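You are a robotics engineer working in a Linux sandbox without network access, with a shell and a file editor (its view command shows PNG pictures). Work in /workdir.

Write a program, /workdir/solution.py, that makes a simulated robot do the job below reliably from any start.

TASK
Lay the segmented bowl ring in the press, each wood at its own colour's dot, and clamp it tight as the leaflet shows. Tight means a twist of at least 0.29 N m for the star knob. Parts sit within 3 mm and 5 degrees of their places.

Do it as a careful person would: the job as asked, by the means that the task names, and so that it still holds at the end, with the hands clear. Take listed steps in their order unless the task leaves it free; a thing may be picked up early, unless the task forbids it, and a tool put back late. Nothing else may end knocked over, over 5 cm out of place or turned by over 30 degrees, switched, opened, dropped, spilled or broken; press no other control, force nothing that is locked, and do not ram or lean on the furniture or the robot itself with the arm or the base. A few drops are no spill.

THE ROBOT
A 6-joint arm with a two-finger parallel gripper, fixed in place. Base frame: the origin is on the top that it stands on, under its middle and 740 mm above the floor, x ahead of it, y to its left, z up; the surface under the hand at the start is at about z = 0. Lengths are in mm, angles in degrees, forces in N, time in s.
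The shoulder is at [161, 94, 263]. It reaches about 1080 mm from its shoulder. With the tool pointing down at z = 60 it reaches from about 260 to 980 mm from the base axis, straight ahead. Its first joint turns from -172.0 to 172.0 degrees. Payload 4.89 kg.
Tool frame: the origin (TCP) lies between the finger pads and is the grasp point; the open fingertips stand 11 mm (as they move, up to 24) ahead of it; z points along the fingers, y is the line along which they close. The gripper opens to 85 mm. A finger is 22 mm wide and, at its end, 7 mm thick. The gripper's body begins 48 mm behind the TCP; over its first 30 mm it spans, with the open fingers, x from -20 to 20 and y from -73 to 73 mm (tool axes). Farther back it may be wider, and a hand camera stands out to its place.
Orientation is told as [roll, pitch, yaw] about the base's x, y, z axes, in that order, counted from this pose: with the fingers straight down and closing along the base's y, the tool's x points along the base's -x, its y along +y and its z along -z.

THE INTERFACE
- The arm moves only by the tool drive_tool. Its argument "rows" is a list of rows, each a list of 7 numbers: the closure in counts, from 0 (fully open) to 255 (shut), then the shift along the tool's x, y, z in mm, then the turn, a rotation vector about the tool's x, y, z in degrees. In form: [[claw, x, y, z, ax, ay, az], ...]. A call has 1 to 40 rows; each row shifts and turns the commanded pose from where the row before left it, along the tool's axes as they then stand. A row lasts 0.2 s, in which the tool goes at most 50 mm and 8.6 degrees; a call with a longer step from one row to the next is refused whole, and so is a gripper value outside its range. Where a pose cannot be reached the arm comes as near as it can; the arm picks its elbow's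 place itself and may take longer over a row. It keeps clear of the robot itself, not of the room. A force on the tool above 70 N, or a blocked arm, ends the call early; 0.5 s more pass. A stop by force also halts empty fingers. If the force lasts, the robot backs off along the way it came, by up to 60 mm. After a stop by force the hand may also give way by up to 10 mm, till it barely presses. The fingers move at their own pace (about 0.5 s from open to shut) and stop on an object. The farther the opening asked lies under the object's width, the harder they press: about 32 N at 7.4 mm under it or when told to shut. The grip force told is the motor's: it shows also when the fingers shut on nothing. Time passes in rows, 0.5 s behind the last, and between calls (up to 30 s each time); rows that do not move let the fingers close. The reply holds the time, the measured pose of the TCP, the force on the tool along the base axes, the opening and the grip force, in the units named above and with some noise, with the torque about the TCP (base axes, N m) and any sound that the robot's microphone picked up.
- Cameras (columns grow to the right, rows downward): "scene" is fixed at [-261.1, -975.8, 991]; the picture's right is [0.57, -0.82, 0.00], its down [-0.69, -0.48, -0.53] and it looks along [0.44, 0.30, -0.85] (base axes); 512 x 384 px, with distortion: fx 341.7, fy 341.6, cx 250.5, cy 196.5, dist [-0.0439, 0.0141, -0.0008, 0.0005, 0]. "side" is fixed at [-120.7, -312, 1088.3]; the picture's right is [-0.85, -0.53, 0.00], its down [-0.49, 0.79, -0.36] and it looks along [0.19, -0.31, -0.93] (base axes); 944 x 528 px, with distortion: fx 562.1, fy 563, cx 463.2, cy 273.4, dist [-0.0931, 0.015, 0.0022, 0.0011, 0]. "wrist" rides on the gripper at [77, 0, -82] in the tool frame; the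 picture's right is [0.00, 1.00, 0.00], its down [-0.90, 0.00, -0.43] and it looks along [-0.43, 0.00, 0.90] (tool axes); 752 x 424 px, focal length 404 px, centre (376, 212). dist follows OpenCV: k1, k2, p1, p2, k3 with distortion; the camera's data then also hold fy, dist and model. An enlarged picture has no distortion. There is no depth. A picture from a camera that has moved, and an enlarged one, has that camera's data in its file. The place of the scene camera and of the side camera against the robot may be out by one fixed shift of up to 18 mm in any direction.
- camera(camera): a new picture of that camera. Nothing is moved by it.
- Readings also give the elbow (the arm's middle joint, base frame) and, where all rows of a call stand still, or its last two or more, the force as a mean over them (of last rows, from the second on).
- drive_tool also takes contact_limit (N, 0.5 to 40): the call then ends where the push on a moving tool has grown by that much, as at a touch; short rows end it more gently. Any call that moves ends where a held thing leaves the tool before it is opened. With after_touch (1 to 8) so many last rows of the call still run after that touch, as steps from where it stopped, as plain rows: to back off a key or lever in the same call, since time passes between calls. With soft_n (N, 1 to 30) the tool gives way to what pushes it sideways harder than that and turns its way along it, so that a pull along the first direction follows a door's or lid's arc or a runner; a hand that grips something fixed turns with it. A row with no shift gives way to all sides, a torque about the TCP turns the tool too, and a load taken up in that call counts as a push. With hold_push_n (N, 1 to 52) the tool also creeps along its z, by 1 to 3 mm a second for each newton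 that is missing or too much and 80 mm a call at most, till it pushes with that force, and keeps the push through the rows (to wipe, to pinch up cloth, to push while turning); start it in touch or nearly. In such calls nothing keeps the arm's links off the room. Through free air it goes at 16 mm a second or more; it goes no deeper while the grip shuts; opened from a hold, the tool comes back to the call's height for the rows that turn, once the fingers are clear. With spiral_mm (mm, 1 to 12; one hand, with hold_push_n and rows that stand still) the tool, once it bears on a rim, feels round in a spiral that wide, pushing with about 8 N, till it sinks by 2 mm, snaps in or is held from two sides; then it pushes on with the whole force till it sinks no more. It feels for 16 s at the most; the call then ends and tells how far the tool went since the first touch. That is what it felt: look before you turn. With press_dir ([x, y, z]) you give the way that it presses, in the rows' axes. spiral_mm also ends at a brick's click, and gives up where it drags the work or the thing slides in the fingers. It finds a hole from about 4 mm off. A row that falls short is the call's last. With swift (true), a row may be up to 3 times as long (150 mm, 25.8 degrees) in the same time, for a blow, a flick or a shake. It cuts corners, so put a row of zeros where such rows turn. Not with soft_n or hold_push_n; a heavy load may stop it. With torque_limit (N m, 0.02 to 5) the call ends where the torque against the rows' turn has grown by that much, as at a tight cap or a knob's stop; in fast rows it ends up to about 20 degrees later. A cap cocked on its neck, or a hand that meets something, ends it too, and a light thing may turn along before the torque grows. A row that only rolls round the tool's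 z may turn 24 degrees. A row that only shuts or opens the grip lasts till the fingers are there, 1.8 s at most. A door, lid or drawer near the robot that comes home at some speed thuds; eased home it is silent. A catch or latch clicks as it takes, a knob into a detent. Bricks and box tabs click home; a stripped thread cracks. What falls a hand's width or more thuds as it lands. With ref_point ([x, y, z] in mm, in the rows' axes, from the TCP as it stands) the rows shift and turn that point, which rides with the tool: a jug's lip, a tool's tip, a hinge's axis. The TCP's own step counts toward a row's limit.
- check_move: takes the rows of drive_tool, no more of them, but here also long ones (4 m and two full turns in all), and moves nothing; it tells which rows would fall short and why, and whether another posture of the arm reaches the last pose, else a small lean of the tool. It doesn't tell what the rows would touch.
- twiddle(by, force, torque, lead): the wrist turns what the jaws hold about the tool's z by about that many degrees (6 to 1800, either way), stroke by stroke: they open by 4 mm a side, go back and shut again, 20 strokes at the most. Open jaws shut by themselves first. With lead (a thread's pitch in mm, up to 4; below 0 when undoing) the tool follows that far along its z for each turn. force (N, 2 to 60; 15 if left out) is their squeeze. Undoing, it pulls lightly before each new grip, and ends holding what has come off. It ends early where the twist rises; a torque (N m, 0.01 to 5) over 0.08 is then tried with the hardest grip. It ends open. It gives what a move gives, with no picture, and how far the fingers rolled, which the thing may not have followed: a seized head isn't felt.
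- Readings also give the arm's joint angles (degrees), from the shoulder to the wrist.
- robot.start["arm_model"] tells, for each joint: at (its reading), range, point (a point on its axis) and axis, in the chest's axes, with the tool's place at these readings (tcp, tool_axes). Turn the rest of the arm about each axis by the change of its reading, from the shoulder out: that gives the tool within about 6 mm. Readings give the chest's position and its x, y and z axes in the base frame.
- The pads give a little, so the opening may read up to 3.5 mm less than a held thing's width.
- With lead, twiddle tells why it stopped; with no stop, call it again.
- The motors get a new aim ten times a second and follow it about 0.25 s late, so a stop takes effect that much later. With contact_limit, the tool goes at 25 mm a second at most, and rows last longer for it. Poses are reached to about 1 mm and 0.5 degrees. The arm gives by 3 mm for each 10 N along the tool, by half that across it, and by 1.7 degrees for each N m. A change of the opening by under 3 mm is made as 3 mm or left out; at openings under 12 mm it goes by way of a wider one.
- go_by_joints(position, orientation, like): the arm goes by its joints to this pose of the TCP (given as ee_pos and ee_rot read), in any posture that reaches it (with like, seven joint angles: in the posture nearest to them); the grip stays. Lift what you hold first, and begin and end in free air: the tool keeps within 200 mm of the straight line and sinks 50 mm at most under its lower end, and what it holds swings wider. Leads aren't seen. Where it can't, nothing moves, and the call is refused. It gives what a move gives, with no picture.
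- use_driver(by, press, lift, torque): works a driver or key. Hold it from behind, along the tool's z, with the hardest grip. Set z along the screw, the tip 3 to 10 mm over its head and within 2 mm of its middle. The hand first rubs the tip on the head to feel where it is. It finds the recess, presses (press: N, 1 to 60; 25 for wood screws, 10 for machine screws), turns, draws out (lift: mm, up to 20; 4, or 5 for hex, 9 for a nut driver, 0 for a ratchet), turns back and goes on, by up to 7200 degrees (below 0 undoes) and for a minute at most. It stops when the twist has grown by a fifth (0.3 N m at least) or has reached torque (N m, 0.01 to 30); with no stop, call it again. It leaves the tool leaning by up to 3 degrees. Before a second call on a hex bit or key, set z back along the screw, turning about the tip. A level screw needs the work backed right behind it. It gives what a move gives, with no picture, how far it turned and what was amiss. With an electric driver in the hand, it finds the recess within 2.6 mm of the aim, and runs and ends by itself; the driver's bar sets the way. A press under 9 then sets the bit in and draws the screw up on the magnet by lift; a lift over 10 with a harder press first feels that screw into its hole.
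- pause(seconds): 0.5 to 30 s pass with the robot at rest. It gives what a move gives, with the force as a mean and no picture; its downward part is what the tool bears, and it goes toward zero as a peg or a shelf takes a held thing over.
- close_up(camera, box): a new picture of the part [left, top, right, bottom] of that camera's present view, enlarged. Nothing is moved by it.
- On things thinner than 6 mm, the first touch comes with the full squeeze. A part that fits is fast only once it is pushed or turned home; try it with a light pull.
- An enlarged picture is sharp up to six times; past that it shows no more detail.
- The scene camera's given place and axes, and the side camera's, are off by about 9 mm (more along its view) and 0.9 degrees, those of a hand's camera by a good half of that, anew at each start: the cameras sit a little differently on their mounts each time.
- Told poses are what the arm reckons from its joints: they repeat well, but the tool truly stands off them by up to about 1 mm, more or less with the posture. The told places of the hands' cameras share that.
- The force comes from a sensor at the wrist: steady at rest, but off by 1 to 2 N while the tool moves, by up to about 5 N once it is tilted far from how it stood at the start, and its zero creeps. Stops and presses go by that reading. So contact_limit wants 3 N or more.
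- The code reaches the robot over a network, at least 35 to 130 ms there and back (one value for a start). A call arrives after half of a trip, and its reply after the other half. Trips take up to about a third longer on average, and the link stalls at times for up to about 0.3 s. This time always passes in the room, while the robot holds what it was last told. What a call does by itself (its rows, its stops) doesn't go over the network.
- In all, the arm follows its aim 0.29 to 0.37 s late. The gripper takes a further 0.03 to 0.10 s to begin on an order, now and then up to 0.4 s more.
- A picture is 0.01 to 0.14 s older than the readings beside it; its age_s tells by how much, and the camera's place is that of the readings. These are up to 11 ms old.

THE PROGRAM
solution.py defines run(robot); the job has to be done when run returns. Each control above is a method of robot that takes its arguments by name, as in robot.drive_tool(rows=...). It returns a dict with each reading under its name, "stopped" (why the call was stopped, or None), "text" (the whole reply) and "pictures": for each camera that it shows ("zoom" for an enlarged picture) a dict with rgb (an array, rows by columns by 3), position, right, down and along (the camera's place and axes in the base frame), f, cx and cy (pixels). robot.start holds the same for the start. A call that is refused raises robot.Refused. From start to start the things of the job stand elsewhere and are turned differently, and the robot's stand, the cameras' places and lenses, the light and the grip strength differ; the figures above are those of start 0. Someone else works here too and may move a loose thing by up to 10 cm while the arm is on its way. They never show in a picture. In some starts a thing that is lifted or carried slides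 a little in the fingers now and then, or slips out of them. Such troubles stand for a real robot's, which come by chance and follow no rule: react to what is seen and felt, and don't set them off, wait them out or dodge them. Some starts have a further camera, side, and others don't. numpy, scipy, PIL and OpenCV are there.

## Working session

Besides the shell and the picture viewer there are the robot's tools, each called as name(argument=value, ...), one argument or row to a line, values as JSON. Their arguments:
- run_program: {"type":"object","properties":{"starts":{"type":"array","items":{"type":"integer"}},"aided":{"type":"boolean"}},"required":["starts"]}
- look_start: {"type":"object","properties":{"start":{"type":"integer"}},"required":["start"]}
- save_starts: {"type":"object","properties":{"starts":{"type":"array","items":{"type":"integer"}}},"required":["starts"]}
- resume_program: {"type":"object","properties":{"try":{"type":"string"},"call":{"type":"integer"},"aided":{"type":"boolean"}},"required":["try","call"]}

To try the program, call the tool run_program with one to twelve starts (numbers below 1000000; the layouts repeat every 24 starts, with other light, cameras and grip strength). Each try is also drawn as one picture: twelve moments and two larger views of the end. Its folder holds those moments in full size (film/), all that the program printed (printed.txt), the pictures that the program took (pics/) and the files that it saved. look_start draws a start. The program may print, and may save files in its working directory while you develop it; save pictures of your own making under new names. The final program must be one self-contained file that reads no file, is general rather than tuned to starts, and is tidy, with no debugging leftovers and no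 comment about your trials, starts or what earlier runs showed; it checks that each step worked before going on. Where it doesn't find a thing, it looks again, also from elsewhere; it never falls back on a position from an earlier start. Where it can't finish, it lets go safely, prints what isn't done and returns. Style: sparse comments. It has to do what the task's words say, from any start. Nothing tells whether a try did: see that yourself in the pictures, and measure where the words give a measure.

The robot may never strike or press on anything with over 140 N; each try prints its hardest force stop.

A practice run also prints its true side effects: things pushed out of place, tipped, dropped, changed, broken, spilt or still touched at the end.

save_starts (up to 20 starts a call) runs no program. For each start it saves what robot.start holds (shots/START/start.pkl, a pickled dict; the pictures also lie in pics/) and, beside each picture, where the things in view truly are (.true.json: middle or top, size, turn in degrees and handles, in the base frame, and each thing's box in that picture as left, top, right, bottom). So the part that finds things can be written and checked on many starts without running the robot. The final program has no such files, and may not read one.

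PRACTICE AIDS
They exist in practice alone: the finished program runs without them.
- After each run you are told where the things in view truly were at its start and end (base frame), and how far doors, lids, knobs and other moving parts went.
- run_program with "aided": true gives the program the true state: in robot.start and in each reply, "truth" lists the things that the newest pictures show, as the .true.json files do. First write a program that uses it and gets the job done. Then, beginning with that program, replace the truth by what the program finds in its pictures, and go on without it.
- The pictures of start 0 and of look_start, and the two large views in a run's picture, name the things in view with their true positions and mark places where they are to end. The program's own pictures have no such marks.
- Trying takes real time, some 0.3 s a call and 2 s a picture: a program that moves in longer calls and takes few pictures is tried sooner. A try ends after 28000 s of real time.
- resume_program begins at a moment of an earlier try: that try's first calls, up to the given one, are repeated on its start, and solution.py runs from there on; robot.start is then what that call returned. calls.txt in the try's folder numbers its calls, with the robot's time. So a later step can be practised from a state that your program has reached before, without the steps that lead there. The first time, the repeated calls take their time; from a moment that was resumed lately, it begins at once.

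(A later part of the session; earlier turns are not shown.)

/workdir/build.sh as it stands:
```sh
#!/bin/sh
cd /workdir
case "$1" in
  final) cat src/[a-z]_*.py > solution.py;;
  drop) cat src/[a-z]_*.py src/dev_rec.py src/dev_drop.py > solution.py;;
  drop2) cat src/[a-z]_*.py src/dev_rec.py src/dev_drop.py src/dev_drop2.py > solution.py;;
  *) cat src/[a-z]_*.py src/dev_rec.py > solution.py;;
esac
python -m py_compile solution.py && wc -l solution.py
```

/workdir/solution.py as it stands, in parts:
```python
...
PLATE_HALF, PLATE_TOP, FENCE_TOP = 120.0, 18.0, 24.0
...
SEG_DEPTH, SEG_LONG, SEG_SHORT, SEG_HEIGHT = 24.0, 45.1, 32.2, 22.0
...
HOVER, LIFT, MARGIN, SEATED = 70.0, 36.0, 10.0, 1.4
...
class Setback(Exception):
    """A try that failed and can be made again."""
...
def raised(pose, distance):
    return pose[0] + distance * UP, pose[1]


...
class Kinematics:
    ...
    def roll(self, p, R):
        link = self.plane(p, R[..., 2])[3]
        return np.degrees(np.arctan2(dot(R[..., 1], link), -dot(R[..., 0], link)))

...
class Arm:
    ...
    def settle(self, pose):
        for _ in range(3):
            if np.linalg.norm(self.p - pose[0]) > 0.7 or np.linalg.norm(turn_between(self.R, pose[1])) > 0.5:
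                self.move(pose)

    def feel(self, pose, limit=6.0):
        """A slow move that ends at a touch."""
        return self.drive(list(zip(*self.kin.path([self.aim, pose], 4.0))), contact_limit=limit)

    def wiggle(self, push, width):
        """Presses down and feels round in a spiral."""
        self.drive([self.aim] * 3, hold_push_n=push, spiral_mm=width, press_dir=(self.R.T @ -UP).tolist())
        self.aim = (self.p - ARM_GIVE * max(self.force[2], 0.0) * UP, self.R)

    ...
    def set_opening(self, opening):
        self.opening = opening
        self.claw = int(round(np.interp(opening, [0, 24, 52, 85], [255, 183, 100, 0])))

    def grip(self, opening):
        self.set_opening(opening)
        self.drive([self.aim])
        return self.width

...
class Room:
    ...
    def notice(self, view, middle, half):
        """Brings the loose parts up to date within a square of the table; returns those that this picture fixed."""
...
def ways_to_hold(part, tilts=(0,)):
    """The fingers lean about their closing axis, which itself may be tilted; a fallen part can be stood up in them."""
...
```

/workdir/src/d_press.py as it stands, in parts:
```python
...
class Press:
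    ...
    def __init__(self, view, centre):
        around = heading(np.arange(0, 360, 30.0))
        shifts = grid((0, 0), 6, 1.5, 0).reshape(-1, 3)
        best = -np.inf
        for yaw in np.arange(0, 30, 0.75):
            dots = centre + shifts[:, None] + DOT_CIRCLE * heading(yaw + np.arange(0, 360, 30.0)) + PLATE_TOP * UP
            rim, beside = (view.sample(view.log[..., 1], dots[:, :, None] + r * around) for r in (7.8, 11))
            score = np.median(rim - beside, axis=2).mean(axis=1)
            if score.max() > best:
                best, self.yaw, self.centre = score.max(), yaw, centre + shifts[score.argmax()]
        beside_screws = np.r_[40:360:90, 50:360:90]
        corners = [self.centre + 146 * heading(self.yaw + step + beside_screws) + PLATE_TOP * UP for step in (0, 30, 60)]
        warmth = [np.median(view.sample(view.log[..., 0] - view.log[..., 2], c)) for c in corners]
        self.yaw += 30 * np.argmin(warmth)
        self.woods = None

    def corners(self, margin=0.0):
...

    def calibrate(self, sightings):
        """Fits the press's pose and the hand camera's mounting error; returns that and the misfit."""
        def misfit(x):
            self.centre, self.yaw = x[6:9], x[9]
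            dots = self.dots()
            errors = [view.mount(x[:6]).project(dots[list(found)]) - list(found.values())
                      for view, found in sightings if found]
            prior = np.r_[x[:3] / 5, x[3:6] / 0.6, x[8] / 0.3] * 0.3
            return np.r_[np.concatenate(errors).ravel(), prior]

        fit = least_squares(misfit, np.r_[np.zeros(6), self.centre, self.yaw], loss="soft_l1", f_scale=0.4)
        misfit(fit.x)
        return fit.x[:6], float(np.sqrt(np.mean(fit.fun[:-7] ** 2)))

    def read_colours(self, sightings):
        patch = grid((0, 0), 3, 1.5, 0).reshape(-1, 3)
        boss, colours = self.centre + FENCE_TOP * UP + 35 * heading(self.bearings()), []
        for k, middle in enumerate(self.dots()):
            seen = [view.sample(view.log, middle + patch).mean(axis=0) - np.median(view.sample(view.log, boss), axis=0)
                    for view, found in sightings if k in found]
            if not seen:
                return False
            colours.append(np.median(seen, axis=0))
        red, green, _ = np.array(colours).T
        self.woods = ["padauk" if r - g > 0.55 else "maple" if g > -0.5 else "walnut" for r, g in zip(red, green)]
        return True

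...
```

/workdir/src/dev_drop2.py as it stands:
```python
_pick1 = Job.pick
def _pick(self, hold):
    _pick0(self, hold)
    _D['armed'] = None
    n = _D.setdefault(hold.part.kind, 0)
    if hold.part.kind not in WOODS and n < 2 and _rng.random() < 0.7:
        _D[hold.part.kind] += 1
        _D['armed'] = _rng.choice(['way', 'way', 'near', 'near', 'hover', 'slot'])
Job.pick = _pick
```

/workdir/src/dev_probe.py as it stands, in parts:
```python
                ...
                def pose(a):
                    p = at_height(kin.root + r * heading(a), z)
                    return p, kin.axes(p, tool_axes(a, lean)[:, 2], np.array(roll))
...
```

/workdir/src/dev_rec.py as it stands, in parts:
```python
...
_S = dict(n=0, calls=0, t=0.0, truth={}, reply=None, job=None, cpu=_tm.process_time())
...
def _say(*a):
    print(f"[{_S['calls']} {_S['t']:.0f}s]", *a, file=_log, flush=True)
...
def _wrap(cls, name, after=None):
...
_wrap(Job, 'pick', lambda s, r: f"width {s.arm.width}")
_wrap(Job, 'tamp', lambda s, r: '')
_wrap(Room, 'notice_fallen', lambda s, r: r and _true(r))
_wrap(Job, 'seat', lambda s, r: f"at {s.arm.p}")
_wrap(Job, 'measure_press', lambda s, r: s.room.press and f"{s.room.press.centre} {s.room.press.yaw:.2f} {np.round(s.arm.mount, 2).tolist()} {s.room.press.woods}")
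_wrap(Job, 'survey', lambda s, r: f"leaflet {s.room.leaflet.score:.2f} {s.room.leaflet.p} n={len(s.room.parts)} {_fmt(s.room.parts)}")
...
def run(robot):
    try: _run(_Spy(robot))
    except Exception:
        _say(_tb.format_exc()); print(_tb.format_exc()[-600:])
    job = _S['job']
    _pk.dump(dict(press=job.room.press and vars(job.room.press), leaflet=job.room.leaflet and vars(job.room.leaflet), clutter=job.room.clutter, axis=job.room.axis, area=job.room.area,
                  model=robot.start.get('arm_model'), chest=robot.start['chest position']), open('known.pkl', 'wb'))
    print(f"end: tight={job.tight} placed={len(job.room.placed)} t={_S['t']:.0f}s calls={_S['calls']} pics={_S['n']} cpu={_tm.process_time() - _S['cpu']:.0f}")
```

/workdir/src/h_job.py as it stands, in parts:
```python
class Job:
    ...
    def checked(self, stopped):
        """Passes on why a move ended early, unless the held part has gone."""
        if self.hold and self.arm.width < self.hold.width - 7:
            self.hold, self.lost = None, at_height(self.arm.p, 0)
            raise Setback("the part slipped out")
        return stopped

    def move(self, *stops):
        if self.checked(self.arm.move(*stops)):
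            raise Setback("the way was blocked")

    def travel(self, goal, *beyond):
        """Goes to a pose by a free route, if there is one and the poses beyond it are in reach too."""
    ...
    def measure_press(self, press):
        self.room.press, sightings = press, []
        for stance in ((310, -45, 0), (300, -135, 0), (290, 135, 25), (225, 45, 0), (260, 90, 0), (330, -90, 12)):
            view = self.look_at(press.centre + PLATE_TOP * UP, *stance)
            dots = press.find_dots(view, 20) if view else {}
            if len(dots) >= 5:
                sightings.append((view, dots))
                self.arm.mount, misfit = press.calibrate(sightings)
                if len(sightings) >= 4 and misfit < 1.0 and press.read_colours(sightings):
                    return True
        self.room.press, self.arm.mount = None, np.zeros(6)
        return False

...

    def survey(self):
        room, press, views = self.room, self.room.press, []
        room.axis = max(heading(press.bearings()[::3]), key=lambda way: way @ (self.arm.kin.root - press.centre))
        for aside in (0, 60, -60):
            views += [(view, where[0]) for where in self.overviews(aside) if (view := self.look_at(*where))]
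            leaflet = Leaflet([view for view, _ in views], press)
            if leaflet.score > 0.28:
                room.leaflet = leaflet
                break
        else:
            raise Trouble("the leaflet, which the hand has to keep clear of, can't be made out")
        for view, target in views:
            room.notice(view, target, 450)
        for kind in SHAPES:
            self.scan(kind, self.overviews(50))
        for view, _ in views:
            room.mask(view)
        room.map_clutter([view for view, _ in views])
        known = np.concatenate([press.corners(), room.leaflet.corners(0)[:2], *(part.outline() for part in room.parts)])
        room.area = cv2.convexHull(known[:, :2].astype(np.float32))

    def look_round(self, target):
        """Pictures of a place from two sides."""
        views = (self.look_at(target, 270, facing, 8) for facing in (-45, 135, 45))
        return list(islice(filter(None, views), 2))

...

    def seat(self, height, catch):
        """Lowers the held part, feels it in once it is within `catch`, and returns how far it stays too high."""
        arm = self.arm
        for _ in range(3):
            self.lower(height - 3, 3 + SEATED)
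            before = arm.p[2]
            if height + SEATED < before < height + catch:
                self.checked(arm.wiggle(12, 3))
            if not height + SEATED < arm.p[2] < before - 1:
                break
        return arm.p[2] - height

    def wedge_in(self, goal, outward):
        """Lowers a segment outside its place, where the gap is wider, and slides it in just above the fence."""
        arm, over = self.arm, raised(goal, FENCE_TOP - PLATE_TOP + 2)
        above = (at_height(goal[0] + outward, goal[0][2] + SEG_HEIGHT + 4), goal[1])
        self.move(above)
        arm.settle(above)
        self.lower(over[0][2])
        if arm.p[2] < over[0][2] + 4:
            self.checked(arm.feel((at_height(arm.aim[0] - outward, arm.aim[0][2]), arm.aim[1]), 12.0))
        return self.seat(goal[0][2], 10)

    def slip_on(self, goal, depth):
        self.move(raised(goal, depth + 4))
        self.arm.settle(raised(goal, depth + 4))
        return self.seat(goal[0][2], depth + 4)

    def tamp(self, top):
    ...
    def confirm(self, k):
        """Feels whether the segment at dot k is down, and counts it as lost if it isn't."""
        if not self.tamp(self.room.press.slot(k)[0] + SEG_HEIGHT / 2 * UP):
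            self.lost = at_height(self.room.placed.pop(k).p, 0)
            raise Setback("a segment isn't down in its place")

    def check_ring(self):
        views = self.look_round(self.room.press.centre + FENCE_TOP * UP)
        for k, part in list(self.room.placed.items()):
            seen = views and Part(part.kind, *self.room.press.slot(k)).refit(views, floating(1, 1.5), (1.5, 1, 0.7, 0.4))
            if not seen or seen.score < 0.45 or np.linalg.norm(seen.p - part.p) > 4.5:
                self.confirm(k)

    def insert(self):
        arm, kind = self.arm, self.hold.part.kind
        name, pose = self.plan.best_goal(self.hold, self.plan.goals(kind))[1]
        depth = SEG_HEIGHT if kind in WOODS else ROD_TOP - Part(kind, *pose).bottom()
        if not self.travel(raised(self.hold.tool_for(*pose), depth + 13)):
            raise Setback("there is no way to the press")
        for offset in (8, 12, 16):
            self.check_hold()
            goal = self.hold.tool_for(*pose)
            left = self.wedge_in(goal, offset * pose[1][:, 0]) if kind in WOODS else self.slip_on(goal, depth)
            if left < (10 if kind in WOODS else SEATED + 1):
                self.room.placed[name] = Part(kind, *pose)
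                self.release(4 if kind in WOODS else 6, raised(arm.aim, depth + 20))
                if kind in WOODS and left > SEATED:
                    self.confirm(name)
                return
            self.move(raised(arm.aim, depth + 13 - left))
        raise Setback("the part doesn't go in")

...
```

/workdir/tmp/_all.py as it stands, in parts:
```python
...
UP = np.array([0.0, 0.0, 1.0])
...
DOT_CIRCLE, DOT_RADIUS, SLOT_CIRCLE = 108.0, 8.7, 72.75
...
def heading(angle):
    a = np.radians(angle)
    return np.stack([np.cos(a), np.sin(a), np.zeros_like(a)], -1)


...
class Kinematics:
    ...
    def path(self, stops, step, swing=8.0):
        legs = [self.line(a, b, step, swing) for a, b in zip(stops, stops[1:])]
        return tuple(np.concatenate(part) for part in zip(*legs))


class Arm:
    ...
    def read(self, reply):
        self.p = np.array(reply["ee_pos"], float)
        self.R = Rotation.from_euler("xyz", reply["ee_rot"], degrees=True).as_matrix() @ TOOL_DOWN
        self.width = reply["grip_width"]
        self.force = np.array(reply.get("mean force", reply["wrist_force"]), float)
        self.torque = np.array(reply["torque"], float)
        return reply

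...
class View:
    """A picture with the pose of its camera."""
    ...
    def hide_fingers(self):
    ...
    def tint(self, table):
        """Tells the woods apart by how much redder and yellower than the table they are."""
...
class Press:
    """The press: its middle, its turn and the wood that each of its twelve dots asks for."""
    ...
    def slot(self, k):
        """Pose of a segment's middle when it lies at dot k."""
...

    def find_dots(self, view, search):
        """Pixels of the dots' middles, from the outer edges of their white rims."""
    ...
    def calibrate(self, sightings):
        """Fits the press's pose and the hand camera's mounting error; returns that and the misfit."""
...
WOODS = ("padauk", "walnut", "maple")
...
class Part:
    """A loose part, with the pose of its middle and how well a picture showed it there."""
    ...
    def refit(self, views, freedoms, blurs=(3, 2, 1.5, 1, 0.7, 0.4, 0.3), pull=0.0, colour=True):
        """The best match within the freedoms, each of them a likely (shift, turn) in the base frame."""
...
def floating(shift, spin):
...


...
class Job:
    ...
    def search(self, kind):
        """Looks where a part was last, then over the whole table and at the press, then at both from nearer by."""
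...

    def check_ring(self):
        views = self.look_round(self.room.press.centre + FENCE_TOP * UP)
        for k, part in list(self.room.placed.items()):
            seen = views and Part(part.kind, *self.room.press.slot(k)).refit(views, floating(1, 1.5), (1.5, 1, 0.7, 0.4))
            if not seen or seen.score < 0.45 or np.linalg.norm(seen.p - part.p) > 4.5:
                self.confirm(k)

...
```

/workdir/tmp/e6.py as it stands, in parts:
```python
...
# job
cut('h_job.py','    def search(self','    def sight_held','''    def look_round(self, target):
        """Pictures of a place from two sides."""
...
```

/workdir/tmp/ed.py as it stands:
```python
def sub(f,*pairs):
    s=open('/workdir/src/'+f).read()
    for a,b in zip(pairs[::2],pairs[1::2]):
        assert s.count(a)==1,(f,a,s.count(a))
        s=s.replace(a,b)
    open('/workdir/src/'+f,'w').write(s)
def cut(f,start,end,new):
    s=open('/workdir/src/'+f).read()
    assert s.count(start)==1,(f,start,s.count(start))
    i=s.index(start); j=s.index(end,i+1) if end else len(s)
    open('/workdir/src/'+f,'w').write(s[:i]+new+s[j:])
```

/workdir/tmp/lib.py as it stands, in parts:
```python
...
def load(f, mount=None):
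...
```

```bash
cd /workdir; python - <<'E'
import glob,re
n=0
for f in sorted(glob.glob('runs/02[1-9]*/log.txt')+glob.glob('runs/03*/log.txt')):
    L=open(f).read().splitlines(); n+=1
    for i,l in enumerate(L):
        if '] wiggle' in l:
            z0=re.search(r'at \[ *(\S+) +(\S+) +(\S+?) *\]',L[i-1]); z1=re.search(r'at \[ *(\S+) +(\S+) +(\S+?) *\]',l)
            seat=next(x for x in L[i:] if '] seat' in x); h=float(seat.split('seat ')[1].split()[0]); catch=seat.split('seat ')[1].split()[1]
            if z0 and z1:
                a=[float(x) for x in z0.groups()]; b=[float(x) for x in z1.groups()]
                t0=int(L[i-1].split()[1][:-2]); t1=int(l.split()[1][:-2])
                print(f[5:18], 'seg' if catch=='10' else 'rod', f'before {a[2]-h:.1f} after {b[2]-h:.1f} moved {b[0]-a[0]:.1f} {b[1]-a[1]:.1f} {t1-t0}s final', seat.split('-> ')[1][:5])
print(n)
E
grep -h measure_press runs/028*/log.txt runs/030*/log.txt runs/031*/log.txt | cut -c1-80
```

```text
023_start56/l seg before 2.5 after -0.4 moved 0.8 2.3 18s final -0.39
023_start56/l seg before 6.0 after 5.7 moved 3.2 0.1 17s final 5.711
028_start100/ seg before 4.5 after 1.9 moved 0.5 0.9 18s final 2.700
029_start110/ seg before 1.7 after 1.3 moved -0.4 0.7 17s final 1.262
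029_start110/ seg before 6.5 after 6.1 moved 0.6 1.7 17s final 6.136
029_start110/ seg before 3.3 after 3.0 moved -0.4 0.9 17s final 3.026
029_start113/ seg before 2.3 after 1.7 moved 1.5 0.7 17s final 1.671
029_start113/ seg before 2.0 after 2.1 moved -0.8 0.5 17s final 2.128
030_start110/ seg before 1.6 after 1.1 moved -1.4 -0.6 17s final 1.101
030_start112/ seg before 1.8 after 1.7 moved 1.0 0.0 17s final 1.691
030_start115/ seg before 1.8 after 1.5 moved 1.8 0.4 17s final 1.497
030_start116/ seg before 3.9 after 3.4 moved 0.4 2.4 17s final 3.398
72
[8 9s] look 2 look_at_measure_press_find_press
[11 13s] look 3 look_at_measure_press_find_press
[14 17s] look 4 look_at_measure_press_find_press
[17 21s] look 5 look_at_measure_press_find_press
[17 21s] measure_press -> True [ 300.  -540.4    0.2] 0.16 [-0.8, -2.95, 3.12, 0
[8 9s] look 2 look_at_measure_press_find_press
[11 13s] look 3 look_at_measure_press_find_press
[14 17s] look 4 look_at_measure_press_find_press
[17 21s] look 5 look_at_measure_press_find_press
[17 21s] measure_press -> True [ 300.9 -489.3    0.5] 0.02 [1.47, 1.32, 3.42, 0.
[8 9s] look 2 look_at_measure_press_find_press
[11 13s] look 3 look_at_measure_press_find_press
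[14 17s] look 4 look_at_measure_press_find_press
[17 21s] look 5 look_at_measure_press_find_press
[17 21s] measure_press -> True [ 299.4 -489.3   -0.2] 1.05 [-1.3, -4.18, 1.19, -
[8 12s] look 2 look_at_measure_press_find_press
[11 16s] look 3 look_at_measure_press_find_press
[14 20s] look 4 look_at_measure_press_find_press
[17 24s] look 5 look_at_measure_press_find_press
[17 24s] measure_press -> True [ 250.1 -540.4    0.3] 0.03 [-4.69, 2.26, 1.43, 0
[8 9s] look 2 look_at_measure_press_find_press
[11 13s] look 3 look_at_measure_press_find_press
[14 17s] look 4 look_at_measure_press_find_press
[17 21s] look 5 look_at_measure_press_find_press
[17 21s] measure_press -> True [ 300.4 -490.6    0.6] -0.03 [-0.83, 3.54, 0.49, 
[8 10s] look 2 look_at_measure_press_find_press
[11 14s] look 3 look_at_measure_press_find_press
[14 18s] look 4 look_at_measure_press_find_press
[17 22s] look 5 look_at_measure_press_find_press
[17 22s] measure_press -> True [ 629.  -204.7    0.1] 45.39 [5.4, 0.3, -3.36, 1.
[8 11s] look 2 look_at_measure_press_find_press
[11 15s] look 3 look_at_measure_press_find_press
[14 19s] look 4 look_at_measure_press_find_press
[17 23s] look 5 look_at_measure_press_find_press
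[17 23s] measure_press -> True [ 250.2 -539.5    0.4] 0.08 [-10.31, 0.73, 7.15, 
[8 10s] look 2 look_at_measure_press_find_press
[11 13s] look 3 look_at_measure_press_find_press
[14 17s] look 4 look_at_measure_press_find_press
[17 21s] look 5 look_at_measure_press_find_press
[17 21s] measure_press -> True [ 250.2 -539.5   -0.7] 90.08 [-1.61, -1.38, -1.11
[8 9s] look 2 look_at_measure_press_find_press
[11 13s] look 3 look_at_measure_press_find_press
[14 16s] look 4 look_at_measure_press_find_press
[17 20s] look 5 look_at_measure_press_find_press
[17 20s] measure_press -> True [ 250.1 -540.    -0.2] -0.07 [-0.98, 3.35, 0.37, 
[8 9s] look 2 look_at_measure_press_find_press
[11 13s] look 3 look_at_measure_press_find_press
[14 17s] look 4 look_at_measure_press_find_press
[17 21s] look 5 look_at_measure_press_find_press
[17 21s] measure_press -> True [ 300.4 -439.7    0.3] 90.01 [-2.61, -6.76, 8.25,
[8 9s] look 2 look_at_measure_press_find_press
[11 13s] look 3 look_at_measure_press_find_press
[14 17s] look 4 look_at_measure_press_find_press
[17 22s] look 5 look_at_measure_press_find_press
[17 22s] measure_press -> True [ 250.2 -590.6    0.5] -0.50 [1.47, -5.72, -0.85,
[8 10s] look 2 look_at_measure_press_find_press
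[11 14s] look 3 look_at_measure_press_find_press
[14 17s] look 4 look_at_measure_press_find_press
[17 21s] look 5 look_at_measure_press_find_press
[17 21s] measure_press -> True [ 300.5 -540.3    0.4] 0.30 [3.52, -2.7, -3.82, 0
[8 10s] look 2 look_at_measure_press_find_press
[11 14s] look 3 look_at_measure_press_find_press
[14 18s] look 4 look_at_measure_press_find_press
[17 22s] look 5 look_at_measure_press_find_press
[17 22s] measure_press -> True [ 299.6 -439.3    0. ] 0.09 [0.71, -0.25, -4.11, 
[8 10s] look 2 look_at_measure_press_find_press
[11 14s] look 3 look_at_measure_press_find_press
[14 18s] look 4 look_at_measure_press_find_press
[17 23s] look 5 look_at_measure_press_find_press
[17 23s] measure_press -> True [ 299.9 -440.4    0.1] 90.04 [3.2, 2.2, -1.33, 0.
[8 10s] look 2 look_at_measure_press_find_press
[11 14s] look 3 look_at_measure_press_find_press
[14 18s] look 4 look_at_measure_press_find_press
[17 22s] look 5 look_at_measure_press_find_press
[17 22s] measure_press -> True [ 594.5 -241.     1.3] 45.04 [1.74, -4.03, -1.15,
[8 10s] look 2 look_at_measure_press_find_press
[11 14s] look 3 look_at_measure_press_find_press
[14 17s] look 4 look_at_measure_press_find_press
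[17 21s] look 5 look_at_measure_press_find_press
[17 21s] measure_press -> True [ 300.  -539.8    0.2] 0.47 [-1.15, -1.33, 1.68, 
[8 10s] look 2 look_at_measure_press_find_press
[11 14s] look 3 look_at_measure_press_find_press
[14 18s] look 4 look_at_measure_press_find_press
[17 22s] look 5 look_at_measure_press_find_press
[17 22s] measure_press -> True [ 250.4 -589.6    0.6] -0.26 [-7.73, -0.83, 7.74,
[9 13s] look 2 look_at_measure_press_find_press
[12 17s] look 3 look_at_measure_press_find_press
[15 21s] look 4 look_at_measure_press_find_press
[18 25s] look 5 look_at_measure_press_find_press
[18 25s] measure_press -> True [ 300.  -440.     0.3] 0.17 [3.05, 2.94, -0.52, -
[8 9s] look 2 look_at_measure_press_find_press
[11 13s] look 3 look_at_measure_press_find_press
[14 17s] look 4 look_at_measure_press_find_press
[17 21s] look 5 look_at_measure_press_find_press
[17 21s] measure_press -> True [ 300.3 -489.7    0.1] 90.09 [4.85, 3.06, -7.88, 
[8 11s] look 2 look_at_measure_press_find_press
[11 15s] look 3 look_at_measure_press_find_press
[14 19s] look 4 look_at_measure_press_find_press
[17 23s] look 5 look_at_measure_press_find_press
[17 23s] measure_press -> True [ 249.9 -589.    -0.2] 0.18 [-1.83, 2.66, -2.95, 
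[8 10s] look 2 look_at_measure_press_find_press
[11 14s] look 3 look_at_measure_press_find_press
[14 18s] look 4 look_at_measure_press_find_press
[17 22s] look 5 look_at_measure_press_find_press
[17 22s] measure_press -> True [ 665.7 -239.7   -0.6] 45.27 [-2.81, -1.62, 4.85,
[8 12s] look 2 look_at_measure_press_find_press
[11 16s] look 3 look_at_measure_press_find_press
[14 20s] look 4 look_at_measure_press_find_press
[17 24s] look 5 look_at_measure_press_find_press
[17 24s] measure_press -> True [ 299.8 -539.1    0.3] 0.15 [0.73, -1.99, -1.52, 
[8 10s] look 2 look_at_measure_press_find_press
[11 14s] look 3 look_at_measure_press_find_press
[14 18s] look 4 look_at_measure_press_find_press
[17 22s] look 5 look_at_measure_press_find_press
[17 22s] measure_press -> True [ 250.3 -590.1   -0.4] -0.17 [3.09, -1.28, -3.81,
[8 9s] look 2 look_at_measure_press_find_press
[11 13s] look 3 look_at_measure_press_find_press
[14 17s] look 4 look_at_measure_press_find_press
[17 21s] look 5 look_at_measure_press_find_press
[17 21s] measure_press -> True [ 299.4 -539.7    0.2] 0.22 [3.33, -1.85, -4.37, 
[8 11s] look 2 look_at_measure_press_find_press
[11 14s] look 3 look_at_measure_press_find_press
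[14 18s] look 4 look_at_measure_press_find_press
[17 22s] look 5 look_at_measure_press_find_press
[17 22s] measure_press -> True [ 249.9 -589.    -0.3] 0.13 [-1.79, 2.87, -2.89, 
[8 9s] look 2 look_at_measure_press_find_press
[11 13s] look 3 look_at_measure_press_find_press
[14 17s] look 4 look_at_measure_press_find_press
[17 21s] look 5 look_at_measure_press_find_press
[17 21s] measure_press -> True [ 300.5 -439.9    0.2] 90.08 [3.96, 4.25, -12.73,
[8 10s] look 2 look_at_measure_press_find_press
[11 13s] look 3 look_at_measure_press_find_press
[14 17s] look 4 look_at_measure_press_find_press
[17 21s] look 5 look_at_measure_press_find_press
[17 21s] measure_press -> True [ 251.  -590.2    0.5] 0.13 [-3.62, -0.82, 5.18, 
[8 8s] look 2 look_at_measure_press_find_press
[11 12s] look 3 look_at_measure_press_find_press
[14 15s] look 4 look_at_measure_press_find_press
[17 19s] look 5 look_at_measure_press_find_press
[17 19s] measure_press -> True [ 250.2 -539.4   -0.2] 0.61 [-0.9, -2.8, -5.76, -
[8 8s] look 2 look_at_measure_press_find_press
[11 12s] look 3 look_at_measure_press_find_press
[14 16s] look 4 look_at_measure_press_find_press
[17 20s] look 5 look_at_measure_press_find_press
[17 20s] measure_press -> True [ 300.4 -440.     0.1] -0.11 [3.43, 0.15, 0.32, -
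[8 9s] look 2 look_at_measure_press_find_press
[11 13s] look 3 look_at_measure_press_find_press
[14 17s] look 4 look_at_measure_press_find_press
[17 21s] look 5 look_at_measure_press_find_press
[17 21s] measure_press -> True [ 300.1 -540.1    0.7] 89.71 [0.34, -3.85, -3.72,
```

```bash
cd /workdir/tmp; cat > t46.py <<'E'
from lib import *
import os
res=[]
for d in sorted(glob.glob('/workdir/runs/02[48]_start*')+glob.glob('/workdir/runs/03[01]_start*')+glob.glob('/workdir/runs/021_start*'))[int(sys.argv[1])::2]:
    kn=pickle.load(open(d+'/known.pkl','rb'))
    if not kn.get('press'): continue
    press=Press.__new__(Press); vars(press).update(kn['press']); c,yaw=press.centre.copy(),press.yaw
    S=[]
    for f in sorted(glob.glob(d+'/v_*.pkl'))[:9]:
        tag=pickle.load(open(f,'rb'))['tag']
        if not ('find_press' in tag or 'survey' in tag): continue
        mount=pickle.load(open(sorted(glob.glob(d+'/v_*.pkl'))[12],'rb'))['mount']
        v=load(f,mount); v.hide_fingers(); dots=press.find_dots(v,4)
        S.append(('m' if 'measure' in tag else 'f' if 'find' in tag else 's',v.tool,v.focal,v.centre,dots))
    res.append((os.path.basename(d),c,yaw,S))
    print(os.path.basename(d),[(s[0],len(s[4])) for s in S],flush=True)
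pickle.dump(res,open(f'sight{sys.argv[1]}.pkl','wb'))
E
(python t46.py 0 > o1.txt & python t46.py 1 > o2.txt; wait); head -5 o1.txt; cat o1.txt o2.txt | wc -l
```

```text
021_start39 [('f', 12), ('m', 12), ('m', 12), ('m', 11), ('m', 8), ('s', 0), ('s', 11), ('s', 9), ('s', 1)]
021_start43 [('f', 12), ('m', 12), ('m', 12), ('m', 11), ('m', 8), ('s', 0), ('s', 12), ('s', 12), ('s', 2)]
021_start54 [('f', 12), ('m', 12), ('m', 12), ('m', 12), ('m', 8), ('s', 0), ('s', 12), ('s', 10), ('s', 4)]
024_start58 [('f', 12), ('m', 12), ('m', 11), ('m', 11), ('m', 7), ('s', 0), ('s', 10), ('s', 10), ('s', 4)]
024_start60 [('f', 12), ('m', 12), ('m', 12), ('m', 11), ('m', 6), ('s', 0), ('s', 11), ('s', 9), ('s', 5)]
48
```

```bash
cd /workdir/tmp; cat > t47.py <<'E'
from lib import *
res=pickle.load(open('sight0.pkl','rb'))+pickle.load(open('sight1.pkl','rb'))
def mk(s):
    v=View.__new__(View); v.tool,v.focal,v.centre,v.dist=s[1],s[2],s[3],None; return v
rows={}
for name,c,yaw,S in res:
    y0=round(yaw/45)*45; c0=np.array([round(c[0]/50)*50,round((c[1]+40)/50)*50-40,0.]) if y0%90==0 else c*np.nan
    for use in ('m','mf','mfs'):
        p=Press.__new__(Press); p.centre,p.yaw=c.copy(),yaw
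        mount,mis=p.calibrate([(mk(s),s[4]) for s in S if s[0] in use and len(s[4])>=4])
        rows.setdefault(use,[]).append([p.yaw-y0,*(p.centre-c0),mis,mount[5]])
for k,r in rows.items():
    r=np.array(r); print(k,'rms',np.sqrt(np.nanmean(r**2,0)),'mean',np.nanmean(r,0),'max',np.nanmax(np.abs(r),0))
for i,(name,*_) in enumerate(res):
    if abs(rows['m'][i][0])>0.4 or abs(rows['mfs'][i][0])>0.3: print(name,*(np.array(rows[k][i]) for k in rows))
E
python t47.py
```

```text
m rms [0.29 0.43 0.44 0.35 0.15 0.41] mean [ 0.11  0.12  0.15  0.14  0.14 -0.11] max [1.04 1.04 0.97 0.66 0.22 1.35]
mf rms [0.26 0.43 0.43 0.34 0.17 0.43] mean [ 0.16  0.12  0.16  0.12  0.16 -0.15] max [0.76 1.02 0.97 0.84 0.25 1.1 ]
mfs rms [0.09 0.45 0.46 0.31 0.21 0.34] mean [ 0.04  0.1   0.17  0.1   0.2  -0.03] max [0.21 1.03 0.99 0.68 0.31 0.89]
021_start39 [ 0.47  0.46  0.42 -0.09  0.22  0.05] [ 0.46  0.46  0.41 -0.09  0.2   0.06] [0.21 0.4  0.37 0.01 0.21 0.31]
024_start64 [-0.4   0.05 -0.35  0.48  0.12  0.25] [-0.24  0.07 -0.34  0.43  0.15  0.1 ] [ 0.05  0.1  -0.35  0.38  0.16 -0.18]
028_start102 [ 1.04 -0.64  0.66 -0.23  0.19 -1.35] [ 0.76 -0.65  0.6  -0.04  0.21 -1.1 ] [-0.03 -0.72  0.56  0.06  0.26 -0.33]
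028_start98 [-0.52  0.19 -0.65  0.53  0.12  0.54] [-0.26  0.22 -0.59  0.27  0.16  0.29] [ 0.01  0.26 -0.51  0.05  0.19  0.03]
021_start66 [ 0.46  0.58  0.1  -0.11  0.14 -0.42] [ 0.28  0.57  0.08 -0.06  0.15 -0.25] [ 0.04  0.52  0.05  0.01  0.2  -0.01]
030_start111 [ 0.46 -0.03  0.17  0.17  0.1  -0.3 ] [ 0.32 -0.04  0.13  0.29  0.12 -0.18] [-0.08 -0.07  0.09  0.41  0.16  0.22]
031_start143 [ 0.58  0.22  0.62 -0.2   0.14  0.14] [ 0.35  0.19  0.55 -0.    0.17  0.34] [ 0.18  0.08  0.61 -0.01  0.24  0.51]
```

```bash
cd /workdir/tmp; cat > t48.py <<'E'
from lib import *
import os
res={r[0]:r for r in pickle.load(open('sight0.pkl','rb'))+pickle.load(open('sight1.pkl','rb'))}
def mk(s):
    v=View.__new__(View); v.tool,v.focal,v.centre,v.dist=s[1],s[2],s[3],None; return v
out=[]
for name in sorted(res)[int(sys.argv[1])::2]:
    _,c,yaw,S=res[name]; d='/workdir/runs/'+name
    kn=pickle.load(open(d+'/known.pkl','rb')); p=Press.__new__(Press); vars(p).update(kn['press'])
    y0=round(yaw/45)*45
    if y0%90: continue
    c0=np.array([round(c[0]/50)*50,round((c[1]+40)/50)*50-40,0.])
    mount,mis=p.calibrate([(mk(s),s[4]) for s in S if len(s[4])>=4])
    fs=[f for f in sorted(glob.glob(d+'/v_*.pkl')) if (m:=pickle.load(open(f,'rb'))) and 'check_ring' in m['tag'] and len(m['placed'])==12][-2:]
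    if len(fs)<2: continue
    vs=[load(f,mount) for f in fs]
    for v in vs: v.hide_fingers(); v.tint(v.meta['table'])
    P=np.array([t['centre'] for t in vs[0].meta['truth'] if 'segment' in t['name'] and 'leaflet' not in t['name']])
    for k in range(12):
        part=Part(p.woods[k],*p.slot(k)); tang=part.R[:,1]
        nom=c0+SLOT_CIRCLE*heading(y0+30*k)
        true=(P[np.argmin(np.linalg.norm(P-part.p,axis=1))]-nom)@tang
        a=part.refit(vs,floating(1,1.5),(1.5,1,0.7,0.4))
        b=part.refit(vs,[(1.5*tang,0*UP),(0.3*part.R[:,0],0*UP)],(1.5,1,0.7,0.4))
        out.append((true,(a.p-part.p)@tang,(b.p-part.p)@tang,WOODS.index(part.kind),a.score,b.score))
pickle.dump(out,open(f'ring{sys.argv[1]}.pkl','wb'))
E
(python t48.py 0 & python t48.py 1; wait); python - <<'E'
import pickle,numpy as np
np.set_printoptions(precision=2,suppress=True)
r=np.array(pickle.load(open('/workdir/tmp/ring0.pkl','rb'))+pickle.load(open('/workdir/tmp/ring1.pkl','rb')))
for j in (1,2):
    e=r[:,j]-r[:,0]; print(len(e),'rms',e.std(),'max',np.abs(e).max(),[e[r[:,3]==w].std() for w in range(3)], np.percentile(np.abs(e),[90,99]))
print(r[(np.abs(r[:,0])>1.9)|(np.abs(r[:,1])>1.8)])
E
```

```text
324 rms 0.5191325523177969 max 1.435841140345301 [np.float64(0.38682183861087976), np.float64(0.5027793070487973), np.float64(0.5809566034039018)] [0.82 1.36]
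324 rms 0.495419944526556 max 1.3698068340322915 [np.float64(0.39106082952335103), np.float64(0.505630841631431), np.float64(0.5336965515280857)] [0.8  1.29]
[[ 1.69  2.68  2.57  1.    0.62  0.58]
 [ 2.    2.15  2.26  2.    0.68  0.65]
 [ 1.91  1.8   1.98  0.    0.63  0.62]
 [ 1.69  1.9   1.91  2.    0.58  0.56]
 [ 2.    1.55  1.71  1.    0.63  0.6 ]
 [ 1.91  1.25  1.62  2.    0.61  0.59]
 [ 1.91  1.36  1.44  1.    0.57  0.56]
 [-2.   -1.39 -1.47  0.    0.58  0.56]
 [-1.91 -1.18 -1.32  2.    0.54  0.53]
 [-2.   -1.87 -1.86  1.    0.63  0.58]
 [ 2.    1.76  1.32  2.    0.64  0.61]
 [ 1.91  1.13  1.96  1.    0.59  0.56]
 [ 1.91  1.6   1.38  0.    0.63  0.63]
 [ 1.91  0.65  0.72  2.    0.62  0.6 ]
 [ 2.    1.33  1.44  2.    0.7   0.66]
 [-1.69 -2.14 -1.78  2.    0.63  0.61]
 [-1.91 -2.04 -2.18  1.    0.64  0.6 ]
 [-3.   -1.97 -2.39  2.    0.68  0.65]
 [ 1.91  2.19  2.25  0.    0.66  0.65]
 [ 1.69  2.    2.08  2.    0.52  0.5 ]
 [-1.91 -0.47 -0.61  1.    0.65  0.59]]
```

```bash
cd /workdir/tmp; cp ../solution.py final_032.py; cp -r ../src src_032; cat > e.py <<'E'
from ed import *
sub('d_press.py', "        self.woods = None\n", "        self.woods, self.sightings = None, []\n",
"""    def calibrate(self, sightings):
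        \"\"\"Fits the press's pose and the hand camera's mounting error; returns that and the misfit.\"\"\"
""", """    def sight(self, view, search):
        \"\"\"Keeps the picture for the calibration if it shows enough of the dots.\"\"\"
        dots = self.find_dots(view, search)
        if len(dots) >= 5:
            self.sightings.append((view, dots))
        return len(dots) >= 5

    def calibrate(self):
        \"\"\"Fits the press's pose and the hand camera's mounting error; returns that and the misfit.\"\"\"
""",
"                      for view, found in sightings if found]\n", "                      for view, found in self.sightings]\n",
"    def read_colours(self, sightings):\n", "    def read_colours(self):\n",
"                    for view, found in sightings if k in found]\n", "                    for view, found in self.sightings if k in found]\n")
sub('h_job.py', "        self.room.press, sightings = press, []\n", "        self.room.press = press\n",
"""            dots = press.find_dots(view, 20) if view else {}
            if len(dots) >= 5:
                sightings.append((view, dots))
                self.arm.mount, misfit = press.calibrate(sightings)
                if len(sightings) >= 4 and misfit < 1.0 and press.read_colours(sightings):
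""", """            if view and press.sight(view, 20):
                self.arm.mount, misfit = press.calibrate()
                if len(press.sightings) >= 4 and misfit < 1.0 and press.read_colours():
""",
"""    def survey(self):
""", """    def recalibrate(self, views):
        \"\"\"Pictures taken far apart tell a turn of the camera on its mount from a turn of the press.\"\"\"
        for view in views:
            self.room.press.sight(view, 8)
        self.arm.mount, _ = self.room.press.calibrate()
        for view in views:
            view.mount(self.arm.mount)

    def survey(self):
""",
"""        for view, target in views:
            room.notice(view, target, 450)
""", """        self.recalibrate([view for view, _ in views])
        for view, target in views:
            room.notice(view, target, 450)
""")
sub('h_job.py', """    def seat(self, height, catch):
        \"\"\"Lowers the held part, feels it in once it is within `catch`, and returns how far it stays too high.\"\"\"
""", """    def seat(self, height, least, most, width):
        \"\"\"Lowers the held part and returns how far it stays too high; from `least` to `most` it feels round.\"\"\"
""",
"""            if height + SEATED < before < height + catch:
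                self.checked(arm.wiggle(12, 3))
""", """            if height + least < before < height + most:
                self.checked(arm.wiggle(12, width))
""",
"        return self.seat(goal[0][2], 10)\n", "        return self.seat(goal[0][2], 4, 10, 2)\n",
"        return self.seat(goal[0][2], depth + 4)\n", "        return self.seat(goal[0][2], SEATED, depth + 4, 3)\n")
cut('h_job.py', "    def check_ring(self):\n", "    def insert(self):\n", '''    def nudge(self, part, aside):
        """Grips a laid segment that lies so far along the ring from its place, and pushes it back."""
        arm = self.arm
        poses = [hold.pose for hold in ways_to_hold(part) if hold.direct]
        p, R = min(poses, key=lambda pose: abs(arm.kin.roll(*pose)) + pose[0][2])
        start = (p + aside * part.R[:, 1], R)
        arm.set_opening(SEG_DEPTH + 10)
        if not self.travel(raised(start, 35), start):
            raise Setback("there is no way to the press")
        arm.settle(raised(start, 35))
        if not arm.feel(start):
            arm.grip(0)
            arm.feel((p, R), 12.0)
            arm.grip(SEG_DEPTH + 10)
        self.move(raised(arm.aim, 35))

    def check_ring(self):
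        """Looks whether the laid segments are down and at their dots, and pushes back those that have shifted."""
        for _ in range(3):
            views, shifted = self.look_round(self.room.press.centre + FENCE_TOP * UP), []
            for k, laid in list(self.room.placed.items()):
                part = Part(laid.kind, *self.room.press.slot(k))
                seen = part.refit(views, floating(1, 1.5), (1.5, 1, 0.7, 0.4)) if views else part
                aside = (seen.p - part.p) @ part.R[:, 1]
                if seen.score < 0.45 or np.linalg.norm(seen.p - part.p) > 4.5:
                    self.confirm(k)
                if seen.score >= 0.45 and abs(aside) > 2:
                    shifted.append((part, aside))
            if not shifted:
                return
            for part, aside in sorted(shifted, key=lambda entry: -abs(entry[1])):
                self.nudge(part, aside)

''')
sub('dev_rec.py', "_wrap(Job, 'tamp', lambda s, r: '')\n", "_wrap(Job, 'tamp', lambda s, r: '')\n_wrap(Job, 'nudge', lambda s, r: '')\n_wrap(Press, 'calibrate', lambda s, r: f'{s.centre} {s.yaw:.2f} {[len(d) for _, d in s.sightings]}')\n",
"press=job.room.press and vars(job.room.press),", "press=job.room.press and {**vars(job.room.press), 'sightings': []},")
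E
python e.py; cat > ../src/dev_shift.py <<'E'


_check = Job.check_ring
def _shift_check(self):
    if len(self.room.placed) == 12 and not _S.get('shifted'):
        _S['shifted'] = True
        rnd = np.random.default_rng(int(_S['calls']))
        k, s = int(rnd.integers(12)), rnd.choice([-3.5, 3.5])
        p, R = self.room.press.slot(k)
        _say('FORCED SHIFT', k, s)
        self.nudge(Part(self.room.placed[k].kind, p + s * R[:, 1], R), -s)
    return _check(self)
Job.check_ring = _shift_check
E
cd ..; sed -i 's|  drop) |  shift) cat src/[a-z]_*.py src/dev_rec.py src/dev_shift.py > solution.py;;\n  drop) |' build.sh; ./build.sh shift; ls src; grep -n "def seat" -A14 src/h_job.py
```

```text
1701 solution.py
a_geom.py
b_arm.py
c_view.py
d_press.py
dev_drop.py
dev_drop2.py
dev_gather.py
dev_probe.py
dev_rec.py
dev_shift.py
dev_try1.py
dev_try2.py
dev_try3.py
e_parts.py
f_room.py
g_hold.py
h_job.py
248:    def seat(self, height, least, most, width):
249-        """Lowers the held part and returns how far it stays too high; from `least` to `most` it feels round."""
250-        arm = self.arm
251-        for _ in range(3):
252-            self.lower(height - 3, 3 + SEATED)
253-            before = arm.p[2]
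254-            if height + least < before < height + most:
255-                self.checked(arm.wiggle(12, width))
256-            if not height + SEATED < arm.p[2] < before - 1:
257-                break
258-        return arm.p[2] - height
259-
260-    def wedge_in(self, goal, outward):
261-        """Lowers a segment outside its place, where the gap is wider, and slides it in just above the fence."""
262-        arm, over = self.arm, raised(goal, FENCE_TOP - PLATE_TOP + 2)
```

```bash
cd /workdir; sed -i 's/SEG_DEPTH + 10/SEG_DEPTH + 8/' src/h_job.py; ./build.sh shift
```

```text
1701 solution.py
```

run_program(
  starts=[102,98,153,158],
  aided=true,
)

```text
start 102: the program ran to its end; ended at 677 s after 450 calls; force stops 0; side effects: none; picture: runs/033_start102/film.png
truly, at the start (base frame, mm): maple segment middle [142.0, -682.0, 11.0], turned 61.0 degrees; walnut segment middle [42.0, -673.0, 11.0], turned -149.0 degrees; maple segment middle [401.0, -782.0, 11.0], turned 162.0 degrees; padauk segment middle [415.0, -672.0, 11.0], turned 150.0 degrees; maple segment middle [315.0, -658.0, 11.0], turned 179.0 degrees; walnut segment middle [180.0, -929.0, 11.0], turned 157.0 degrees; maple segment middle [305.0, -776.0, 11.0], turned 16.0 degrees; padauk segment middle [207.0, -789.0, 11.0], turned 77.0 degrees; maple segment middle [216.0, -708.0, 11.0], turned 11.0 degrees; walnut segment middle [118.0, -777.0, 11.0], turned -128.0 degrees; maple segment middle [435.0, -886.0, 11.0], turned 146.0 degrees; padauk segment middle [319.0, -848.0, 11.0], turned 114.0 degrees; pressure disc middle [333.0, -182.0, 16.0], turned -179.0 degrees; steel collar middle [182.0, -231.0, 5.0], turned 90.0 degrees; star knob middle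 [298.0, -317.0, 12.0], turned 163.0 degrees; segment press leaflet middle [573.0, -593.0, 133.0], turned -97.0 degrees
truly, at the end (base frame, mm): maple segment middle [299.0, -417.0, 29.0], turned 91.0 degrees; walnut segment middle [227.0, -490.0, 29.0], turned -180.0 degrees; maple segment middle [237.0, -454.0, 29.0], turned 150.0 degrees; padauk segment middle [263.0, -427.0, 29.0], turned 120.0 degrees; maple segment middle [238.0, -527.0, 29.0], turned -150.0 degrees; walnut segment middle [335.0, -426.0, 29.0], turned 61.0 degrees; maple segment middle [363.0, -526.0, 29.0], turned -30.0 degrees; padauk segment middle [373.0, -490.0, 29.0], turned 1.0 degrees; maple segment middle [362.0, -452.0, 29.0], turned 30.0 degrees; walnut segment middle [337.0, -553.0, 29.0], turned -60.0 degrees; maple segment middle [301.0, -562.0, 29.0], turned -90.0 degrees; padauk segment middle [263.0, -553.0, 29.0], turned -120.0 degrees; pressure disc middle [300.0, -490.0, 56.0], turned 152.0 degrees; steel collar middle [300.0, -490.0, 77.0], turned 119.0 degrees; star knob middle [300.0, -490.0, 94.0], turned 111.0 degrees; segment press leaflet middle [573.0, -593.0, 133.0], turned -97.0 degrees
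end: tight=True placed=15 t=677s calls=450 pics=62 cpu=55

start 98: the program ran to its end; ended at 721 s after 480 calls; force stops 0; side effects: none; picture: runs/033_start98/film.png
truly, at the start (base frame, mm): maple segment middle [164.0, -867.0, 11.0], turned -19.0 degrees; walnut segment middle [49.0, -764.0, 11.0], turned 77.0 degrees; maple segment middle [416.0, -857.0, 11.0], turned 166.0 degrees; padauk segment middle [388.0, -769.0, 11.0], turned -64.0 degrees; maple segment middle [267.0, -776.0, 11.0], turned -123.0 degrees; walnut segment middle [253.0, -964.0, 11.0], turned -29.0 degrees; maple segment middle [259.0, -855.0, 11.0], turned 11.0 degrees; padauk segment middle [47.0, -698.0, 11.0], turned 38.0 degrees; maple segment middle [205.0, -783.0, 11.0], turned 4.0 degrees; walnut segment middle [183.0, -988.0, 11.0], turned 107.0 degrees; maple segment middle [350.0, -835.0, 11.0], turned 91.0 degrees; padauk segment middle [314.0, -941.0, 11.0], turned -25.0 degrees; pressure disc middle [297.0, -256.0, 16.0], turned 95.0 degrees; steel collar middle [47.0, -520.0, 5.0], turned -57.0 degrees; star knob middle [77.0, -447.0, 12.0], turned -119.0 degrees; green pencil middle [289.0, -115.0, 86.0], turned 90.0 degrees
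truly, at the end (base frame, mm): maple segment middle [187.0, -627.0, 29.0], turned -151.0 degrees; walnut segment middle [177.0, -590.0, 29.0], turned -180.0 degrees; maple segment middle [187.0, -554.0, 29.0], turned 150.0 degrees; padauk segment middle [214.0, -654.0, 29.0], turned -120.0 degrees; maple segment middle [250.0, -663.0, 29.0], turned -90.0 degrees; walnut segment middle [286.0, -654.0, 29.0], turned -60.0 degrees; maple segment middle [314.0, -555.0, 29.0], turned 29.0 degrees; padauk segment middle [213.0, -526.0, 29.0], turned 120.0 degrees; maple segment middle [313.0, -627.0, 29.0], turned -30.0 degrees; walnut segment middle [288.0, -528.0, 29.0], turned 59.0 degrees; maple segment middle [250.0, -517.0, 29.0], turned 90.0 degrees; padauk segment middle [323.0, -591.0, 29.0], turned 0.0 degrees; pressure disc middle [251.0, -590.0, 56.0], turned 99.0 degrees; steel collar middle [250.0, -591.0, 77.0], turned -28.0 degrees; star knob middle [250.0, -590.0, 94.0], turned -123.0 degrees; segment press leaflet middle [541.0, -590.0, 133.0], turned -90.0 degrees
padauk: the part wasn't gripped
end: tight=True placed=15 t=721s calls=480 pics=65 cpu=51

start 153: the program ran to its end; ended at 680 s after 434 calls; force stops 0; side effects: none; picture: runs/033_start153/film.png
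truly, at the start (base frame, mm): maple segment middle [746.0, -435.0, 11.0], turned 69.0 degrees; walnut segment middle [654.0, -516.0, 11.0], turned -106.0 degrees; maple segment middle [850.0, -339.0, 11.0], turned 36.0 degrees; padauk segment middle [817.0, -277.0, 11.0], turned -160.0 degrees; maple segment middle [673.0, -412.0, 11.0], turned -125.0 degrees; walnut segment middle [761.0, -534.0, 11.0], turned 25.0 degrees; maple segment middle [792.0, -380.0, 11.0], turned -104.0 degrees; padauk segment middle [605.0, -447.0, 11.0], turned 34.0 degrees; maple segment middle [729.0, -337.0, 11.0], turned 44.0 degrees; walnut segment middle [935.0, -541.0, 11.0], turned 0.0 degrees; maple segment middle [951.0, -343.0, 11.0], turned 1.0 degrees; padauk segment middle [811.0, -506.0, 11.0], turned -139.0 degrees; pressure disc middle [488.0, 28.0, 16.0], turned 58.0 degrees; steel collar middle [642.0, -15.0, 5.0], turned -170.0 degrees; star knob middle [535.0, -404.0, 12.0], turned 169.0 degrees
truly, at the end (base frame, mm): maple segment middle [577.0, -154.0, 29.0], turned 136.0 degrees; walnut segment middle [578.0, -257.0, 29.0], turned -135.0 degrees; maple segment middle [649.0, -135.0, 29.0], turned 75.0 degrees; padauk segment middle [559.0, -187.0, 29.0], turned 166.0 degrees; maple segment middle [612.0, -275.0, 29.0], turned -105.0 degrees; walnut segment middle [700.0, -224.0, 29.0], turned -15.0 degrees; maple segment middle [681.0, -256.0, 29.0], turned -45.0 degrees; padauk segment middle [681.0, -154.0, 29.0], turned 45.0 degrees; maple segment middle [700.0, -186.0, 29.0], turned 15.0 degrees; walnut segment middle [609.0, -135.0, 29.0], turned 106.0 degrees; maple segment middle [559.0, -224.0, 29.0], turned -165.0 degrees; padauk segment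 middle [649.0, -275.0, 29.0], turned -75.0 degrees; pressure disc middle [630.0, -205.0, 56.0], turned 29.0 degrees; steel collar middle [630.0, -205.0, 77.0], turned 159.0 degrees; star knob middle [629.0, -205.0, 94.0], turned 144.0 degrees; segment press leaflet middle [835.0, 0.0, 133.0], turned -45.0 degrees
end: tight=True placed=15 t=680s calls=434 pics=60 cpu=42

start 158: the program ran to its end; ended at 715 s after 458 calls; force stops 0; side effects: none; picture: runs/033_start158/film.png
truly, at the start (base frame, mm): maple segment middle [731.0, -454.0, 11.0], turned 22.0 degrees; walnut segment middle [759.0, -515.0, 11.0], turned -33.0 degrees; maple segment middle [929.0, -278.0, 11.0], turned -87.0 degrees; padauk segment middle [800.0, -313.0, 11.0], turned -30.0 degrees; maple segment middle [745.0, -356.0, 11.0], turned -80.0 degrees; walnut segment middle [868.0, -574.0, 11.0], turned 94.0 degrees; maple segment middle [877.0, -322.0, 11.0], turned 51.0 degrees; padauk segment middle [649.0, -489.0, 11.0], turned 154.0 degrees; maple segment middle [685.0, -401.0, 11.0], turned -90.0 degrees; walnut segment middle [807.0, -629.0, 11.0], turned 144.0 degrees; maple segment middle [883.0, -417.0, 11.0], turned 54.0 degrees; padauk segment middle [828.0, -475.0, 11.0], turned -124.0 degrees; pressure disc middle [331.0, -55.0, 16.0], turned 127.0 degrees; steel collar middle [464.0, -102.0, 5.0], turned -70.0 degrees; star knob middle [435.0, -335.0, 12.0], turned -75.0 degrees
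truly, at the end (base frame, mm): maple segment middle [664.0, -222.0, 29.0], turned 15.0 degrees; walnut segment middle [664.0, -259.0, 29.0], turned -15.0 degrees; maple segment middle [524.0, -260.0, 29.0], turned -165.0 degrees; padauk segment middle [645.0, -189.0, 29.0], turned 45.0 degrees; maple segment middle [646.0, -292.0, 29.0], turned -45.0 degrees; walnut segment middle [575.0, -170.0, 29.0], turned 105.0 degrees; maple segment middle [613.0, -170.0, 29.0], turned 75.0 degrees; padauk segment middle [523.0, -223.0, 29.0], turned 166.0 degrees; maple segment middle [576.0, -311.0, 29.0], turned -105.0 degrees; walnut segment middle [543.0, -292.0, 29.0], turned -135.0 degrees; maple segment middle [543.0, -189.0, 29.0], turned 135.0 degrees; padauk segment middle [613.0, -311.0, 29.0], turned -75.0 degrees; pressure disc middle [594.0, -241.0, 56.0], turned 126.0 degrees; steel collar middle [594.0, -241.0, 77.0], turned -70.0 degrees; star knob middle [594.0, -240.0, 94.0], turned -98.0 degrees; segment press leaflet middle [722.0, 32.0, 133.0], turned -40.0 degrees
end: tight=True placed=15 t=715s calls=458 pics=65 cpu=48
```

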